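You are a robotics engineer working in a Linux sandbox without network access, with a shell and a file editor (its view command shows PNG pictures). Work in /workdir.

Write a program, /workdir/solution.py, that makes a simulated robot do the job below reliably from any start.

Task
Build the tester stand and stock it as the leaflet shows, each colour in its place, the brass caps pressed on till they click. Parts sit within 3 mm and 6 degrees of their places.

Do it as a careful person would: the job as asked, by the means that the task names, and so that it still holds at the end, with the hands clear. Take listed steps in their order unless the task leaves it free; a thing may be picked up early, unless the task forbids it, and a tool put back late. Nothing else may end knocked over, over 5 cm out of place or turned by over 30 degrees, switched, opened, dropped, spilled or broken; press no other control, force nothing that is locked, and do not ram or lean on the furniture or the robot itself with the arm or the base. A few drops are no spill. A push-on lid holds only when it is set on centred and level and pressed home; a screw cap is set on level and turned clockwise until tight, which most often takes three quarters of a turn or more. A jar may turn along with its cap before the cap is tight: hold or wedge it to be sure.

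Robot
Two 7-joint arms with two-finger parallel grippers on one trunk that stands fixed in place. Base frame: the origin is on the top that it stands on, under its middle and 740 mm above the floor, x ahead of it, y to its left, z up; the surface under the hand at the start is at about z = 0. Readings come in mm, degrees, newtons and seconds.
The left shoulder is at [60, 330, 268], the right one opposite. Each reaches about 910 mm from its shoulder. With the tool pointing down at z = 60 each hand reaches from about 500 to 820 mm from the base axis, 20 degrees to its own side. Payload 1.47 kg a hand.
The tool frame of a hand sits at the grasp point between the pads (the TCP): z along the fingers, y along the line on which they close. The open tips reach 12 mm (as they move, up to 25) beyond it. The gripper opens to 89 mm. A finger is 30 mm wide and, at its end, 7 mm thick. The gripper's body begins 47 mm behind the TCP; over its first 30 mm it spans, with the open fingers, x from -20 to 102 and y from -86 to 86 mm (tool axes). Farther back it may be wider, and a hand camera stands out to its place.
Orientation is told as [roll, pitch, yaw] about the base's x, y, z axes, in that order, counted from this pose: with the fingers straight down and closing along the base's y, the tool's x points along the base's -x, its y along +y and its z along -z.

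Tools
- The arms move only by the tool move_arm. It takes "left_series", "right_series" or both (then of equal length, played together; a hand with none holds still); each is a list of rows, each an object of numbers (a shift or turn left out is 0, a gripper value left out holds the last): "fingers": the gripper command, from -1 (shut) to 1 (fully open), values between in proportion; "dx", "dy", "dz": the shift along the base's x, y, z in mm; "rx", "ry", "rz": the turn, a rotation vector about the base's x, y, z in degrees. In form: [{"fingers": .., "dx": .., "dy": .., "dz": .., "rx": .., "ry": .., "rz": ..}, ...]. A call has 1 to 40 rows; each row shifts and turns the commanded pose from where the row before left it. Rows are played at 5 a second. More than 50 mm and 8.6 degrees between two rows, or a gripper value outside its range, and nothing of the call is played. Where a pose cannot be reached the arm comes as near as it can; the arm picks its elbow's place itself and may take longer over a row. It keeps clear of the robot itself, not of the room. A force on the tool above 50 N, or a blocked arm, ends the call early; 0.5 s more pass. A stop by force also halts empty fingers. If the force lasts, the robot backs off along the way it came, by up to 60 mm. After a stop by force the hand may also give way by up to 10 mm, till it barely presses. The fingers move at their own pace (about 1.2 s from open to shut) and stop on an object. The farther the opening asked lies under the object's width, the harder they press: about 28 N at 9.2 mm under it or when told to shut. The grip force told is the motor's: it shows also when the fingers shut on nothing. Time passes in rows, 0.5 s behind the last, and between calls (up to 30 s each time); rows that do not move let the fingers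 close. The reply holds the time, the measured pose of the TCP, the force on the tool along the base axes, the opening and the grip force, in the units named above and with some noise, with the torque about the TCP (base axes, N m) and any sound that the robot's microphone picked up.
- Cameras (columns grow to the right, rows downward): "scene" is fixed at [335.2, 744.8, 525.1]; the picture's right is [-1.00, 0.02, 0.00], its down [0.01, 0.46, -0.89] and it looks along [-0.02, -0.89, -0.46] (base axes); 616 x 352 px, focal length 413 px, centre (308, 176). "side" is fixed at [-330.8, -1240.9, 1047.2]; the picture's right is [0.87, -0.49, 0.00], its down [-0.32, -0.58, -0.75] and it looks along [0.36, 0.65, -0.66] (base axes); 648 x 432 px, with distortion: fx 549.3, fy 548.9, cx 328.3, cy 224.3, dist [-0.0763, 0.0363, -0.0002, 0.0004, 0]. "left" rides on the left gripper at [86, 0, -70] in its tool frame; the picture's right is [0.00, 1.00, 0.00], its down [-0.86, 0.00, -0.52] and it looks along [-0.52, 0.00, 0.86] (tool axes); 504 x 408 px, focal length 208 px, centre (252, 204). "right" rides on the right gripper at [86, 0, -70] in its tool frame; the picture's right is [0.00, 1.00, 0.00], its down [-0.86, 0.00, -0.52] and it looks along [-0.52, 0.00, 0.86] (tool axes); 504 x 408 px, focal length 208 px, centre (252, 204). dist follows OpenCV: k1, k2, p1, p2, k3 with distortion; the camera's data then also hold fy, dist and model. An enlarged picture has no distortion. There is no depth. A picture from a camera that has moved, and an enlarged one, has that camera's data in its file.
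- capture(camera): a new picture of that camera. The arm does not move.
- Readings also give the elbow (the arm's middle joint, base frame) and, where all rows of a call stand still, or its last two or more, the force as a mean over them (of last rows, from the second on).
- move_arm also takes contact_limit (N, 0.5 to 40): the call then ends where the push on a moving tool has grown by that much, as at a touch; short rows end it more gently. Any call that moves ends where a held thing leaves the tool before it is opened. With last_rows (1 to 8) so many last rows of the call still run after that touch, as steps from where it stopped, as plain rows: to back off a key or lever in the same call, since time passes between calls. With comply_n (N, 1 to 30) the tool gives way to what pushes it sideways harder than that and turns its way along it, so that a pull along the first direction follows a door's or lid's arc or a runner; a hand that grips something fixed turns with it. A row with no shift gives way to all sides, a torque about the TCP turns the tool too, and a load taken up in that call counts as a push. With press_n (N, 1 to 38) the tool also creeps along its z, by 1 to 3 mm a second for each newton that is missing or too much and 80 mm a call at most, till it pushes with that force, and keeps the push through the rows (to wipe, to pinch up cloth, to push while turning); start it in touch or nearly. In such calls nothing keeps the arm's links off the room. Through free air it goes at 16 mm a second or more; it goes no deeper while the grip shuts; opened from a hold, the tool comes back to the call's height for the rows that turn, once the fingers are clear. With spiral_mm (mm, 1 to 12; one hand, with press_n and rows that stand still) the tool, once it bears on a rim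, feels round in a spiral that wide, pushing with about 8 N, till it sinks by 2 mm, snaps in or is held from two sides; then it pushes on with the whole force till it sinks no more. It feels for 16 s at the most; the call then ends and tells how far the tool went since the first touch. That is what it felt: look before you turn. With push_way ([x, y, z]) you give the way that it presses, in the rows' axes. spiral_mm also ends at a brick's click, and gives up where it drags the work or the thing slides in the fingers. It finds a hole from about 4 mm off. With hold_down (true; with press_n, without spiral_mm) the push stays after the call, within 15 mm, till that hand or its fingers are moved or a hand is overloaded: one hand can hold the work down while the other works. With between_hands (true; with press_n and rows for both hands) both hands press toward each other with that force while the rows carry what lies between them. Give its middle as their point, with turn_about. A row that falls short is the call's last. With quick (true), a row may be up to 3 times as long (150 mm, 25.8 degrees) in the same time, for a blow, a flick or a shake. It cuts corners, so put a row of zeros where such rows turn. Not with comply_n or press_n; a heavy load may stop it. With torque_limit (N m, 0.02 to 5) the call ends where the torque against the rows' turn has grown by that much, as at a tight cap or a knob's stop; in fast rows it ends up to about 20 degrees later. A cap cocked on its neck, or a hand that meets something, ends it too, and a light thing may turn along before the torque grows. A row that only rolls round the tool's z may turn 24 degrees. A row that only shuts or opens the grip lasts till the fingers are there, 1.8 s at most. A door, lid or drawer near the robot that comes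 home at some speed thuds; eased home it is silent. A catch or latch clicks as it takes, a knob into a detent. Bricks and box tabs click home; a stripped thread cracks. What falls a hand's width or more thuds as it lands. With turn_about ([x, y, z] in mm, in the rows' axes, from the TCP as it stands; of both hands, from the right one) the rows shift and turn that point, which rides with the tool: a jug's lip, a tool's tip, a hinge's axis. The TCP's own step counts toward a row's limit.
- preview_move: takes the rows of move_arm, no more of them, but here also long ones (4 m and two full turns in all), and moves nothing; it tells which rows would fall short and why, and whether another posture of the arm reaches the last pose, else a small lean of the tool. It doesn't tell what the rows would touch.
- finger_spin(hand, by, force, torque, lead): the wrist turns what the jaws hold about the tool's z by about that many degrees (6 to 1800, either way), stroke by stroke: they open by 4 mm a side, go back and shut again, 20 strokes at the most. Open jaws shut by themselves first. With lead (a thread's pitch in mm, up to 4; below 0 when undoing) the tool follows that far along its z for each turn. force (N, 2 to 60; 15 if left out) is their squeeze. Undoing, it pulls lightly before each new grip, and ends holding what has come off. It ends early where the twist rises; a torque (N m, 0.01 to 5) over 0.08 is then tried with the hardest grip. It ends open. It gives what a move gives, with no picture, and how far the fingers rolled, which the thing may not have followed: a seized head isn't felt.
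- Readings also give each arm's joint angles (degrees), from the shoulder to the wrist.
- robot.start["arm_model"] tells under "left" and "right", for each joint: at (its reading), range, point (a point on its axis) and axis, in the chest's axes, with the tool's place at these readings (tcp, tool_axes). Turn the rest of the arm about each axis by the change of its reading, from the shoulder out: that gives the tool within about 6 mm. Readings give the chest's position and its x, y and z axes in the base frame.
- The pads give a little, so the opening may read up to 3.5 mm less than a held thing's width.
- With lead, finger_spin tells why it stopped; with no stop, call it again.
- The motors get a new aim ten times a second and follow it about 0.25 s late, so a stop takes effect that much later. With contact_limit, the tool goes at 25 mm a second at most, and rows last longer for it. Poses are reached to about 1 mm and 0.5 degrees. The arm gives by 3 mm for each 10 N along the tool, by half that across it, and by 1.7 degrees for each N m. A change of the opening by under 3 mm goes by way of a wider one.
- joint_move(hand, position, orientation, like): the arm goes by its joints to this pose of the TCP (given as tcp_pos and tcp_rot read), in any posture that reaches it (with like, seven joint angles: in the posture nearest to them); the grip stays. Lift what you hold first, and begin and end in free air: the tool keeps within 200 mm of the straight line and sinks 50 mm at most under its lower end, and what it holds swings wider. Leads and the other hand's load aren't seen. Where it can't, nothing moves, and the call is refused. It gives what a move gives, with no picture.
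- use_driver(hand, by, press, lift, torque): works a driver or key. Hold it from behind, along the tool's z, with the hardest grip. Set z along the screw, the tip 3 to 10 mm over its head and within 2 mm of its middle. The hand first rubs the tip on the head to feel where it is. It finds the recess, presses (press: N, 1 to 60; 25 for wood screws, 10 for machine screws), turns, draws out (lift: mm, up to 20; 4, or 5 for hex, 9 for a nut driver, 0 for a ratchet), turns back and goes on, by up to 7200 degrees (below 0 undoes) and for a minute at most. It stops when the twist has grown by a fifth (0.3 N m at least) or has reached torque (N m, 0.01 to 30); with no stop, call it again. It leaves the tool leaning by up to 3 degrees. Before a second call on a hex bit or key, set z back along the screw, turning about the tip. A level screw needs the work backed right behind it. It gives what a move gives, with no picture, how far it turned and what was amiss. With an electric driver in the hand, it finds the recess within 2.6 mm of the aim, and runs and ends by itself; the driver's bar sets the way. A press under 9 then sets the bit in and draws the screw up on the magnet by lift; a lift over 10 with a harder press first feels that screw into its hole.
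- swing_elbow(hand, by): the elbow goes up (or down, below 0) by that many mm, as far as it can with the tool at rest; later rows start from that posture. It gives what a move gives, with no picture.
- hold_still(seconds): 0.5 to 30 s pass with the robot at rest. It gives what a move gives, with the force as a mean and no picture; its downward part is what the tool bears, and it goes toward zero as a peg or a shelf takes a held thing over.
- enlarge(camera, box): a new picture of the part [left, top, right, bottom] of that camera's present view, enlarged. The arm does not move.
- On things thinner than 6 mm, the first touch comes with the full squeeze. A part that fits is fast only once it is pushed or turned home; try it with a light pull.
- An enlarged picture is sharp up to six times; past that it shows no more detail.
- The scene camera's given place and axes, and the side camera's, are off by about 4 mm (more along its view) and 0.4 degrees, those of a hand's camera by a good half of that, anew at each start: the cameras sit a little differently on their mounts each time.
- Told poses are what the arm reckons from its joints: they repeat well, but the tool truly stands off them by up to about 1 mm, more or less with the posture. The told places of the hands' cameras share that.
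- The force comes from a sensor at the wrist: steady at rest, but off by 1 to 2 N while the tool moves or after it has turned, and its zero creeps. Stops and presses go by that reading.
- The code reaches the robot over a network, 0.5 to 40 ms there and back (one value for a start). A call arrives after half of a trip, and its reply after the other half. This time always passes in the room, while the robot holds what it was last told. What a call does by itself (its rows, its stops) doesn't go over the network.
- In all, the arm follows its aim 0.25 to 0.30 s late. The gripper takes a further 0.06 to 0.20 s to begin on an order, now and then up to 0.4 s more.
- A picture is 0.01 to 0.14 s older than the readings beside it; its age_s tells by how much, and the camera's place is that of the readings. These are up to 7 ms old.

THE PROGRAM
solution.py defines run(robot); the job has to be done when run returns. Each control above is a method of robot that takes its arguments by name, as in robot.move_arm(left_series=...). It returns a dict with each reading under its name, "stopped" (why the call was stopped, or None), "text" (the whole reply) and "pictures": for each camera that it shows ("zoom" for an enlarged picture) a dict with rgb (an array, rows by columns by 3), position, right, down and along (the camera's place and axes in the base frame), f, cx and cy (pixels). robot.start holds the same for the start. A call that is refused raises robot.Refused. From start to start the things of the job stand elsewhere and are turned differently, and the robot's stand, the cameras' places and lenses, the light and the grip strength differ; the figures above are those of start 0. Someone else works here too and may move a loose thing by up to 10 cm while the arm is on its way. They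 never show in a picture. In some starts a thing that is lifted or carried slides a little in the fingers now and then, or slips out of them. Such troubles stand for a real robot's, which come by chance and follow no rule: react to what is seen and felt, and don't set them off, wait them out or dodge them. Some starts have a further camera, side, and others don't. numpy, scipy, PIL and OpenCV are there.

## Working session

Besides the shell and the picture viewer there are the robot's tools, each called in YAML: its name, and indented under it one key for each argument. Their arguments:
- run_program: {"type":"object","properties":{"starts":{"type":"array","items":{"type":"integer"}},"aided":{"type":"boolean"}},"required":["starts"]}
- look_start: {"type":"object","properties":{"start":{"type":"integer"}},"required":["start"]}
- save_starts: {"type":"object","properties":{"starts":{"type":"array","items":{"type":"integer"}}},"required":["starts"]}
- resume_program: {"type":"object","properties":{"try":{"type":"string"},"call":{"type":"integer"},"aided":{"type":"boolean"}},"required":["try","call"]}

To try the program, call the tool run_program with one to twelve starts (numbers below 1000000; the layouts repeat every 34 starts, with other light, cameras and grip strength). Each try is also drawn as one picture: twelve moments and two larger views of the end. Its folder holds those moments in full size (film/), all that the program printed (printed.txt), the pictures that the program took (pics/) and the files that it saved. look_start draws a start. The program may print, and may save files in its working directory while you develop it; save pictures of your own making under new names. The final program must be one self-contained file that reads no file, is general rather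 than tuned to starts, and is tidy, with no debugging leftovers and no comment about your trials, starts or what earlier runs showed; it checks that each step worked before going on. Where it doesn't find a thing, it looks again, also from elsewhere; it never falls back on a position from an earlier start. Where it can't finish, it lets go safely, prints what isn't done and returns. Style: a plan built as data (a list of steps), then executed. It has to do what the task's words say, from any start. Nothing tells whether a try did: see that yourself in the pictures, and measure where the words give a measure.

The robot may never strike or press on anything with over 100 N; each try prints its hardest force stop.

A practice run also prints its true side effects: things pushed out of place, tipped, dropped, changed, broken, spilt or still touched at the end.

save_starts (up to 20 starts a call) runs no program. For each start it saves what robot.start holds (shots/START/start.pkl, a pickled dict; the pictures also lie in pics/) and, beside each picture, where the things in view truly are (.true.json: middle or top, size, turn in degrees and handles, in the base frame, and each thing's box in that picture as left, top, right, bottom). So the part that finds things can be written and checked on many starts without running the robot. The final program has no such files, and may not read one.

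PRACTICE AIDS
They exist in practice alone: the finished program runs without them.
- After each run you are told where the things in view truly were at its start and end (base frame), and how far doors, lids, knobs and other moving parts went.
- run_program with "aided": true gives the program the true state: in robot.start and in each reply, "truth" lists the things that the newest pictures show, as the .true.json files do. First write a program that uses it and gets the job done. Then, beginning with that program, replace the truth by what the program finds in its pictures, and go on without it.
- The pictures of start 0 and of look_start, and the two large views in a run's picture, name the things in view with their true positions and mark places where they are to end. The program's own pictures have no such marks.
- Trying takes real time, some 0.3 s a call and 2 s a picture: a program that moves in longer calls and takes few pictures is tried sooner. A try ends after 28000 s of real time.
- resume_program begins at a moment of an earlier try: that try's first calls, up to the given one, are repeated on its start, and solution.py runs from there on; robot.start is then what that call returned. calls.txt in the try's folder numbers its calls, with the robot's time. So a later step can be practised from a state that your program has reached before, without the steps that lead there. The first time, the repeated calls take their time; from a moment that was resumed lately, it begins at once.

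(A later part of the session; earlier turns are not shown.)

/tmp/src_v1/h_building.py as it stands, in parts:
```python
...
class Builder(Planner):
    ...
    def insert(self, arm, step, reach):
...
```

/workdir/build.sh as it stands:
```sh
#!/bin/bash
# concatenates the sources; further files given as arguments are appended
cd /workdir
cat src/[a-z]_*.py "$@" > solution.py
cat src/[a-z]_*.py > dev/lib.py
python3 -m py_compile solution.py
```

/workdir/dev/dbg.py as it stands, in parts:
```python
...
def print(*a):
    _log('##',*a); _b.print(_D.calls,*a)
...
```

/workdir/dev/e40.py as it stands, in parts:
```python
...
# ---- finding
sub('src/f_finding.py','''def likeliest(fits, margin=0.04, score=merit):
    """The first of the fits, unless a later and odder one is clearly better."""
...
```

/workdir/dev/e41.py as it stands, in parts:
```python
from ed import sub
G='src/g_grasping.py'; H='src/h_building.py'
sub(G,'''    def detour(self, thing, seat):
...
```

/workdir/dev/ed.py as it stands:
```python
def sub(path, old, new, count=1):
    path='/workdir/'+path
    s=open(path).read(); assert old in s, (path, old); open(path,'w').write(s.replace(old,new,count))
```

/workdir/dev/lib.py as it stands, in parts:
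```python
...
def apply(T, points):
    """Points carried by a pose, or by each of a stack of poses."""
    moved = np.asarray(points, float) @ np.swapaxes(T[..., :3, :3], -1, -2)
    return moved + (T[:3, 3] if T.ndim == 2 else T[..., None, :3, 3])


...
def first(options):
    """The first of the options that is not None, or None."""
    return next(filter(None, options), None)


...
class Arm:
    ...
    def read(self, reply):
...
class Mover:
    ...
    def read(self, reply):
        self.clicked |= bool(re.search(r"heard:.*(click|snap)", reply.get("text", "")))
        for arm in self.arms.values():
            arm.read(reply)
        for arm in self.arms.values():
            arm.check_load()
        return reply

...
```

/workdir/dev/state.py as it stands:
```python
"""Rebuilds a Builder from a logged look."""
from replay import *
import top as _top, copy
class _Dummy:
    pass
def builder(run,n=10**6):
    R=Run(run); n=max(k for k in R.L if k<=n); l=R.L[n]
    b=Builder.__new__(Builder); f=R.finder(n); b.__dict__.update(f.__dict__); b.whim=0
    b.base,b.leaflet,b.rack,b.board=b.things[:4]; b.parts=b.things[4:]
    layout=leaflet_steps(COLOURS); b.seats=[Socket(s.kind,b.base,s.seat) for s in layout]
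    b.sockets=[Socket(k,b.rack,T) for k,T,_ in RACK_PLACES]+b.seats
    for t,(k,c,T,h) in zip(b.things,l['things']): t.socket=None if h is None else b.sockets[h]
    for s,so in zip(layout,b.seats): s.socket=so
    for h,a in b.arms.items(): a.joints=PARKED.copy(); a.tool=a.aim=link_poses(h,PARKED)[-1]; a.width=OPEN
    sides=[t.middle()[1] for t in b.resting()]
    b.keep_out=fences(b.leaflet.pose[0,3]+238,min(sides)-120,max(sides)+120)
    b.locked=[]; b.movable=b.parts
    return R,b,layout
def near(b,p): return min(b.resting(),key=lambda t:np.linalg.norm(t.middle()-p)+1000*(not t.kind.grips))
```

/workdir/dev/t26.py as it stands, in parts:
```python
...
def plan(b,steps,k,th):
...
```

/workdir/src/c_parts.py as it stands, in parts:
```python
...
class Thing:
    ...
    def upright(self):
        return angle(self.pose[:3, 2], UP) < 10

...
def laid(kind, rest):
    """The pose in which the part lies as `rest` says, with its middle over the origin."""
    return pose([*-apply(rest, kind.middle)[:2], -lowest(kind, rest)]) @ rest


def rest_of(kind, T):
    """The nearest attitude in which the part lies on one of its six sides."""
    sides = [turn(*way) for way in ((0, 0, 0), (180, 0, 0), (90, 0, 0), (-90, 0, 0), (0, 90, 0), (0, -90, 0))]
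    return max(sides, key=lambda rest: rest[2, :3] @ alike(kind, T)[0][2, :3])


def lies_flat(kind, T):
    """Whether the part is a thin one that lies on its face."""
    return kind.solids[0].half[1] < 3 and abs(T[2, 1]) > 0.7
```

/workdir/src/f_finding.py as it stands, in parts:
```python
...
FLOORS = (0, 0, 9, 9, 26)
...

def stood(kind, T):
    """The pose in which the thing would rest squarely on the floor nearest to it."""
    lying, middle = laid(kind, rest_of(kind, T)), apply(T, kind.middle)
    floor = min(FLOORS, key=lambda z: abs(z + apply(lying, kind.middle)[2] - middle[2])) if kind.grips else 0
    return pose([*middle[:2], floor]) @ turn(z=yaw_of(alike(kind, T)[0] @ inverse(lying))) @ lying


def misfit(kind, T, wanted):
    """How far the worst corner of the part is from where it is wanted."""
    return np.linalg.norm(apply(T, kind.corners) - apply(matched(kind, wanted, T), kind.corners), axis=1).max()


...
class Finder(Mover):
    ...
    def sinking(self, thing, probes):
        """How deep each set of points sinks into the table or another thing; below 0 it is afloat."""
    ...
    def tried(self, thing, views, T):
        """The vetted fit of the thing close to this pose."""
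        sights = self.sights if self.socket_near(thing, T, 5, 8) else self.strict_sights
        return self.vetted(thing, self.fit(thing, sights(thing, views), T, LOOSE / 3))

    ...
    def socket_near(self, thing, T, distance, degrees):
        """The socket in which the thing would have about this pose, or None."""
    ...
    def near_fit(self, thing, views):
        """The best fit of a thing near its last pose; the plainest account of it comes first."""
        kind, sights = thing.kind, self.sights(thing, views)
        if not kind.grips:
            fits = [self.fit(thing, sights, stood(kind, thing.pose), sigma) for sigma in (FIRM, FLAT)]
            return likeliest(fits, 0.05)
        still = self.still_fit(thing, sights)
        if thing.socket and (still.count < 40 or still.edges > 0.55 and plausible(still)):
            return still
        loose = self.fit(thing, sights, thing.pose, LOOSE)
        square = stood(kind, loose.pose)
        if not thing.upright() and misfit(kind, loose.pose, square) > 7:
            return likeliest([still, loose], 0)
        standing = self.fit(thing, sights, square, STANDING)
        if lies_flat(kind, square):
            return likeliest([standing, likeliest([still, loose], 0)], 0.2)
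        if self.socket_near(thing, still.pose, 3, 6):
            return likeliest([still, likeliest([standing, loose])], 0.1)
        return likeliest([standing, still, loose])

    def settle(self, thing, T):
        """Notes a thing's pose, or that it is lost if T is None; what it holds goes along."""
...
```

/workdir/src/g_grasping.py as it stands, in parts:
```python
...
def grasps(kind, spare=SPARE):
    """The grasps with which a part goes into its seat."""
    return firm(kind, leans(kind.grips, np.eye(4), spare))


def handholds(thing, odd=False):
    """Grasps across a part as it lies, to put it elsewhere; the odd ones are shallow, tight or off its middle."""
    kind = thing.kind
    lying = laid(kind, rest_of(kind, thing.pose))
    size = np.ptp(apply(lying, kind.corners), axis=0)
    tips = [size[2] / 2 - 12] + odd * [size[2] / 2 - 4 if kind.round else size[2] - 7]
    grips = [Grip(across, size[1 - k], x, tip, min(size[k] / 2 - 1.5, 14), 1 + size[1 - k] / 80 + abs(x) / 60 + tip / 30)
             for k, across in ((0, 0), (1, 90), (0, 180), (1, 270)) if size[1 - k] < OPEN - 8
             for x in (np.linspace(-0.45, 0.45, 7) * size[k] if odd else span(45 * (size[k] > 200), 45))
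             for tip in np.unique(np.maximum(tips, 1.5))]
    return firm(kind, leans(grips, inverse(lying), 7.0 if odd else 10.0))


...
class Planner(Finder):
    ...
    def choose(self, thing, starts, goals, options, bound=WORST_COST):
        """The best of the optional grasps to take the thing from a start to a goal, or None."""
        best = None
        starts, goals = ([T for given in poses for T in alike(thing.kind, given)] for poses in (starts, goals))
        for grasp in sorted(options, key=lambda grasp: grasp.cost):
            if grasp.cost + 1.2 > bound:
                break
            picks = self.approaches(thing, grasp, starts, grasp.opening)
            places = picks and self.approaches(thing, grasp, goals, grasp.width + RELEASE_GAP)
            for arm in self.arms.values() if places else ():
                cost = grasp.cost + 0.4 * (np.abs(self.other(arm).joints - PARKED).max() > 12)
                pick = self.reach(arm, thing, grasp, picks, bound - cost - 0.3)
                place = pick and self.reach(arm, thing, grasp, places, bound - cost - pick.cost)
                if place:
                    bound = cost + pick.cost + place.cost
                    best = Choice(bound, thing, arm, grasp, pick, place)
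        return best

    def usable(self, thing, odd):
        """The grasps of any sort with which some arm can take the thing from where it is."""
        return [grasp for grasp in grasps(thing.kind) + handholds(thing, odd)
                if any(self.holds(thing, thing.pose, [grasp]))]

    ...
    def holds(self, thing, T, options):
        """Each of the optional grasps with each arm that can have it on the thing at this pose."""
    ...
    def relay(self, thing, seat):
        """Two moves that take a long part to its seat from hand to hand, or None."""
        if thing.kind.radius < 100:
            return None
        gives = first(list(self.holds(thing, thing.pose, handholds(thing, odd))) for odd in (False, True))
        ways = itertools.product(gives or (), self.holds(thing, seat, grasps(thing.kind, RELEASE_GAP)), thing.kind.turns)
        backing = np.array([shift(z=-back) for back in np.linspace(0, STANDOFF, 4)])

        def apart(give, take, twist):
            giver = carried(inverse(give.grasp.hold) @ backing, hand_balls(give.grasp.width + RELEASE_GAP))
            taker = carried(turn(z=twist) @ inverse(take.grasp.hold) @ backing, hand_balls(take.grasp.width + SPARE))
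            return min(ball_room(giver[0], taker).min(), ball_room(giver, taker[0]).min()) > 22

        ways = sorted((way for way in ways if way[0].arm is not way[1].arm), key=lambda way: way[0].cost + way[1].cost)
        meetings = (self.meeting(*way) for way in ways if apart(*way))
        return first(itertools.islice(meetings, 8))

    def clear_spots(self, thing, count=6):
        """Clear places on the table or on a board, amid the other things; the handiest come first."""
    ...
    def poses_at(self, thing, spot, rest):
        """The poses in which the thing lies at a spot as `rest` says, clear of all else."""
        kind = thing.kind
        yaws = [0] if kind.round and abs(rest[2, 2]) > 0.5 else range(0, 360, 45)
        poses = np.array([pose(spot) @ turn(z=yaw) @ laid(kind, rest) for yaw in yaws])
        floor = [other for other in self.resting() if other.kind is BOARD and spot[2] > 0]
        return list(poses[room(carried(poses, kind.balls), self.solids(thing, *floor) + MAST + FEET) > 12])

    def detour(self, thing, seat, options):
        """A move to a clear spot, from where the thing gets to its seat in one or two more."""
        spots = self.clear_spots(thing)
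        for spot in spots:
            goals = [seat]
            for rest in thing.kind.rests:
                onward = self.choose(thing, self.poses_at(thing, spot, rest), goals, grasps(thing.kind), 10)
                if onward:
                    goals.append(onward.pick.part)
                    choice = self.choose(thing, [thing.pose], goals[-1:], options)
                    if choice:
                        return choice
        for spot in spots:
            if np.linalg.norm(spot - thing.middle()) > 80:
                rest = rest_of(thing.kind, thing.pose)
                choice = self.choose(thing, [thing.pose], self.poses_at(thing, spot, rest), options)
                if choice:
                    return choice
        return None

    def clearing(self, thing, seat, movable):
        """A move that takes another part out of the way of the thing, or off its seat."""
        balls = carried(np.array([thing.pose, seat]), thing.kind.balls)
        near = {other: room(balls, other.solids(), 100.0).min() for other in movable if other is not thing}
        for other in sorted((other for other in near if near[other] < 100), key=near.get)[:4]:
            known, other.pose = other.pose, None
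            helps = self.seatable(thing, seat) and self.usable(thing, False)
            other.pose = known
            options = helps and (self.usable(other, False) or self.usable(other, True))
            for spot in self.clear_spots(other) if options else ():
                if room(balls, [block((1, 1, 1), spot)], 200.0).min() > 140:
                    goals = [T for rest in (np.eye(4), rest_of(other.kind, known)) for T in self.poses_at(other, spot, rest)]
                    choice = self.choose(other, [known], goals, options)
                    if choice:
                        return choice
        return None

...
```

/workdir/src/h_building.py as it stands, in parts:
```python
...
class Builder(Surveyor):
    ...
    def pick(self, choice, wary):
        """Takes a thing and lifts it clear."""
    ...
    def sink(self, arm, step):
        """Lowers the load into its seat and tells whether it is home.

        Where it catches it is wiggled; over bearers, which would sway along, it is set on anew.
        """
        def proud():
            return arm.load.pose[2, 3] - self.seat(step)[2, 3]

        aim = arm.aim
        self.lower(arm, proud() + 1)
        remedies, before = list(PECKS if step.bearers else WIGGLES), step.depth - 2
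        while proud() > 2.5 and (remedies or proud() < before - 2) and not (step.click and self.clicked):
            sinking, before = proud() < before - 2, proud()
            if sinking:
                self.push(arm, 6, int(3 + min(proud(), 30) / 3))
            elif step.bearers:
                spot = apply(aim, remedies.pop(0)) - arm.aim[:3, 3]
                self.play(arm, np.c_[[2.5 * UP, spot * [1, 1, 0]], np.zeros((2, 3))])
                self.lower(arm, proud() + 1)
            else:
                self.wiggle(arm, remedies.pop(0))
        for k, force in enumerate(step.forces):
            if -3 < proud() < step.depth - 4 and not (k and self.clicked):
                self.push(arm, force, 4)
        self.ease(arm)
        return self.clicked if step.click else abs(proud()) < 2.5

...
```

```bash
cd /workdir && python3 - <<'E'
import sys; sys.path.insert(0,'dev')
from ed import sub
s=open('src/g_grasping.py').read()
a=s.index('    def detour(self'); b=s.index('    def clearing(self')
s=s[:a]+'''    def stops(self, thing, poses, goals, options):
        """Those of the poses from which one move takes the thing to one of the goals."""
        onward = self.choose(thing, poses, goals, options, 10)
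        if not onward:
            return []
        others = [T for T in poses if misfit(thing.kind, T, onward.pick.part) > 1]
        return [onward.pick.part] + (self.stops(thing, others, goals, options) if len(others) < len(poses) else [])

    def detour(self, thing, seat, options):
        """A move to a clear spot: one from where the thing gets to its seat in one or two more, if there is one."""
        kind, spots = thing.kind, self.clear_spots(thing)
        ready = [[] for _ in spots]
        for far, (spot, near), rest in itertools.product((False, True), zip(spots, ready), kind.rests):
            poses = [T for T in self.poses_at(thing, spot, rest) if all(misfit(kind, T, known) > 1 for known in near)]
            stops = (self.stops(thing, poses, near, grasps(kind) + handholds(kind, rest)) if far
                     else self.stops(thing, poses, [seat], grasps(kind)))
            choice = self.choose(thing, [thing.pose], stops, options)
            if choice:
                return choice
            near += [] if far else stops
        return first(self.choose(thing, [thing.pose], self.poses_at(thing, spot, rest_of(kind, thing.pose)), options)
                     for spot in spots if np.linalg.norm(spot - thing.middle()) > 80)

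'''+s[b:]
open('src/g_grasping.py','w').write(s)
sub('src/g_grasping.py','''def handholds(thing, odd=False):
    """Grasps across a part as it lies, to put it elsewhere; the odd ones are shallow, tight or off its middle."""
    kind = thing.kind
    lying = laid(kind, rest_of(kind, thing.pose))
''','''def handholds(kind, T, odd=False):
    """Grasps across a part that lies at T, to put it elsewhere; the odd ones are shallow, tight or off its middle."""
    lying = laid(kind, rest_of(kind, T))
''')
sub('src/g_grasping.py','np.maximum(tips, 1.5))]','np.maximum(tips, 0.5 if lies_flat(kind, T) else 1.5))]')
sub('src/g_grasping.py','grasps(thing.kind) + handholds(thing, odd)','grasps(thing.kind) + handholds(thing.kind, thing.pose, odd)')
sub('src/g_grasping.py','''        gives = first(list(self.holds(thing, thing.pose, handholds(thing, odd))) for odd in (False, True))
''','''        gives = first(list(self.holds(thing, thing.pose, handholds(thing.kind, thing.pose, odd))) for odd in (False, True))
''')
sub('src/g_grasping.py','''        for grasp in sorted(options, key=lambda grasp: grasp.cost):
            if grasp.cost + 1.2 > bound:''','''        for grasp in sorted(options, key=lambda grasp: grasp.cost) if starts and goals else ():
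            if grasp.cost + 1.2 > bound:''')
sub('src/f_finding.py','''def stood(kind, T):
    """The pose in which the thing would rest squarely on the floor nearest to it."""
    lying, middle = laid(kind, rest_of(kind, T)), apply(T, kind.middle)
    floor = min(FLOORS, key=lambda z: abs(z + apply(lying, kind.middle)[2] - middle[2])) if kind.grips else 0
    return''','''def stood(kind, T, floor=0):
    """The pose near T in which the thing would rest squarely on a floor of this height."""
    lying, middle = laid(kind, rest_of(kind, T)), apply(T, kind.middle)
    return''')
sub('src/f_finding.py','''        square = stood(kind, loose.pose)
''','''        square = min((stood(kind, loose.pose, floor) for floor in FLOORS),
                     key=lambda T: misfit(kind, T, loose.pose) + 2 * abs(self.sinking(thing, apply(T, kind.corners))))
''')
sub('src/f_finding.py','''        if not thing.upright() and misfit(kind, loose.pose, square) > 7:
''','''        if not thing.upright() and misfit(kind, loose.pose, square) > 7 + 5 * lies_flat(kind, square):
''')
sub('src/f_finding.py','self.socket_near(thing, T, 5, 8) else','self.socket_near(thing, T, 5, 180) else')
sub('src/h_building.py','return self.clicked if step.click else abs(proud()) < 2.5','return self.clicked if step.click else -2.5 < proud() < (2.5 if step.bearers else 5)')
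E
grep -n "def matched" -A4 src/c_parts.py | head; grep -n "handholds(" src/*.py; ./build.sh; cat > dev/t30.py <<'E'
from t26 import *
for run,p,k,n in (('033_start103',(562,-241,2),12,161),('033_start103',(562,-325,2),12,250),('033_start104',(160,-639,2),11,82),('033_start112',(559,-239,2),11,86),('033_start112',(472,-260,2),11,102),('033_start102',(231,-441,18),12,245),('033_start112',(231,-343,34),12,209)):
    R,b,steps=builder(run,n); th=near(b,np.array(p))
    for it in range(4):
        print(run,th.middle().round(),plan(b,steps,k,th),flush=True)
        ch=b.last
        if not ch: break
        b.settle(ch.thing,ch.place.part)
        if th.socket is steps[k].socket: break
    print()
E
cd dev && python3 t30.py
```

```text
271:def matched(kind, T, like):
272-    """Of the poses in which the part looks as it does at T, the one nearest to `like`."""
273-    twist, step = yaw_of(inverse(T) @ like), 360 / len(kind.turns)
274-    return T @ turn(z=twist if kind.round else step * round(twist / step))
275-
src/g_grasping.py:44:def handholds(kind, T, odd=False):
src/g_grasping.py:134:        return [grasp for grasp in grasps(thing.kind) + handholds(thing.kind, thing.pose, odd)
src/g_grasping.py:176:        gives = first(list(self.holds(thing, thing.pose, handholds(thing.kind, thing.pose, odd))) for odd in (False, True))
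src/g_grasping.py:232:            stops = (self.stops(thing, poses, near, grasps(kind) + handholds(kind, rest)) if far
033_start103 [ 560. -241.    1.] pick pink name plate c1.5 w34 right lean 0->0 to [ 560. -241.    2.] tilt 89 (4s)
033_start103 [ 560. -241.    2.] pick pink name plate c5.5 w42 left lean 45->45 to [ 560. -241.   17.] tilt 0 (1s)
033_start103 [ 560. -241.   17.] pick pink name plate c1.1 w42 right lean 15->15 to [ 208. -189.   27.] tilt 0 (0s)

033_start103 [ 562. -326.    2.] pick pink name plate c2.2 w34 right lean 0->0 to [ 560. -241.    2.] tilt 89 (4s)
033_start103 [ 560. -241.    2.] pick pink name plate c5.5 w42 left lean 45->45 to [ 560. -241.   17.] tilt 0 (1s)
033_start103 [ 560. -241.   17.] pick pink name plate c1.1 w42 right lean 15->15 to [ 209. -189.   27.] tilt 0 (0s)

033_start104 [ 160. -637.    6.] pick purple name plate c1.8 w34 right lean 0->0 to [ 160. -637.    2.] tilt 89 (5s)
033_start104 [ 160. -637.    2.] pick purple name plate c4.5 w42 right lean 30->60 to [ 160. -637.   17.] tilt 0 (1s)
033_start104 [ 160. -637.   17.] pick purple name plate c0.3 w42 right lean 0->0 to [ 510. -113.   27.] tilt 0 (0s)

033_start112 [ 561. -239.    3.] pick purple name plate c2.5 w34 right lean 8->8 to [ 560. -239.    2.] tilt 89 (5s)
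033_start112 [ 560. -239.    2.] pick purple name plate c5.8 w42 right lean 45->45 to [ 560. -239.   17.] tilt 0 (1s)
033_start112 [ 560. -239.   17.] pick purple name plate c0.9 w42 right lean 0->0 to [208. -27.  27.] tilt 0 (0s)

033_start112 [ 478. -261.   11.] pick purple name plate c2.6 w34 right lean 8->8 to [ 560. -239.    2.] tilt 89 (5s)
033_start112 [ 560. -239.    2.] pick purple name plate c7.8 w42 right lean 30->60 to [ 560. -239.   17.] tilt 0 (1s)
033_start112 [ 560. -239.   17.] pick purple name plate c0.9 w42 right lean 0->0 to [208. -27.  27.] tilt 0 (0s)

033_start102 [ 231. -443.   24.] pick pink name plate c2.6 w42 right lean 22->0 to [ 540. -325.    2.] tilt 89 (7s)
033_start102 [ 540. -325.    2.] pick pink name plate c5.3 w42 right lean 45->45 to [ 540. -325.   17.] tilt 0 (2s)
033_start102 [ 540. -325.   17.] pick pink name plate c1.6 w42 right lean 30->30 to [ 254. -334.   28.] tilt 0 (0s)

033_start112 [ 228. -338.   30.] pick pink name plate c3.9 w4 right lean 37->37 to [ 560. -239.   21.] tilt 89 (12s)
033_start112 [ 560. -239.   21.] pick pink name plate c8.1 w4 right lean 60->30 to [208. -90.  27.] tilt 0 (0s)
```

```bash
cd /workdir && sed -i 's/^SALT=1/SALT=2/' dev/drop.py && ./build.sh dev/dbg.py dev/drop.py && cd dev && timeout 500 python3 t26.py
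```

```text
032_start69 green name plate pick green name plate c1.8 w42 right lean 17->8 to [ 460. -290.    2.] tilt 89 (25s)
032_start71 cheek pick cheek c3.7 w50 right lean 12->15 to [ 560. -462.    6.] tilt 89 (5s)
032_start75 header sign pick header sign c2.9 w4 right lean 0->0 to [ 460. -226.   26.] tilt 0 (8s)
032_start80 green name plate pick green name plate c5.2 w42 left lean 30->60 to [ 480. -109.   17.] tilt 0 (1s)
032_start73 forked post pick forked post c5.6 w16 right lean 30->64 to [476. -41. 398.] tilt 87 (2s)
```

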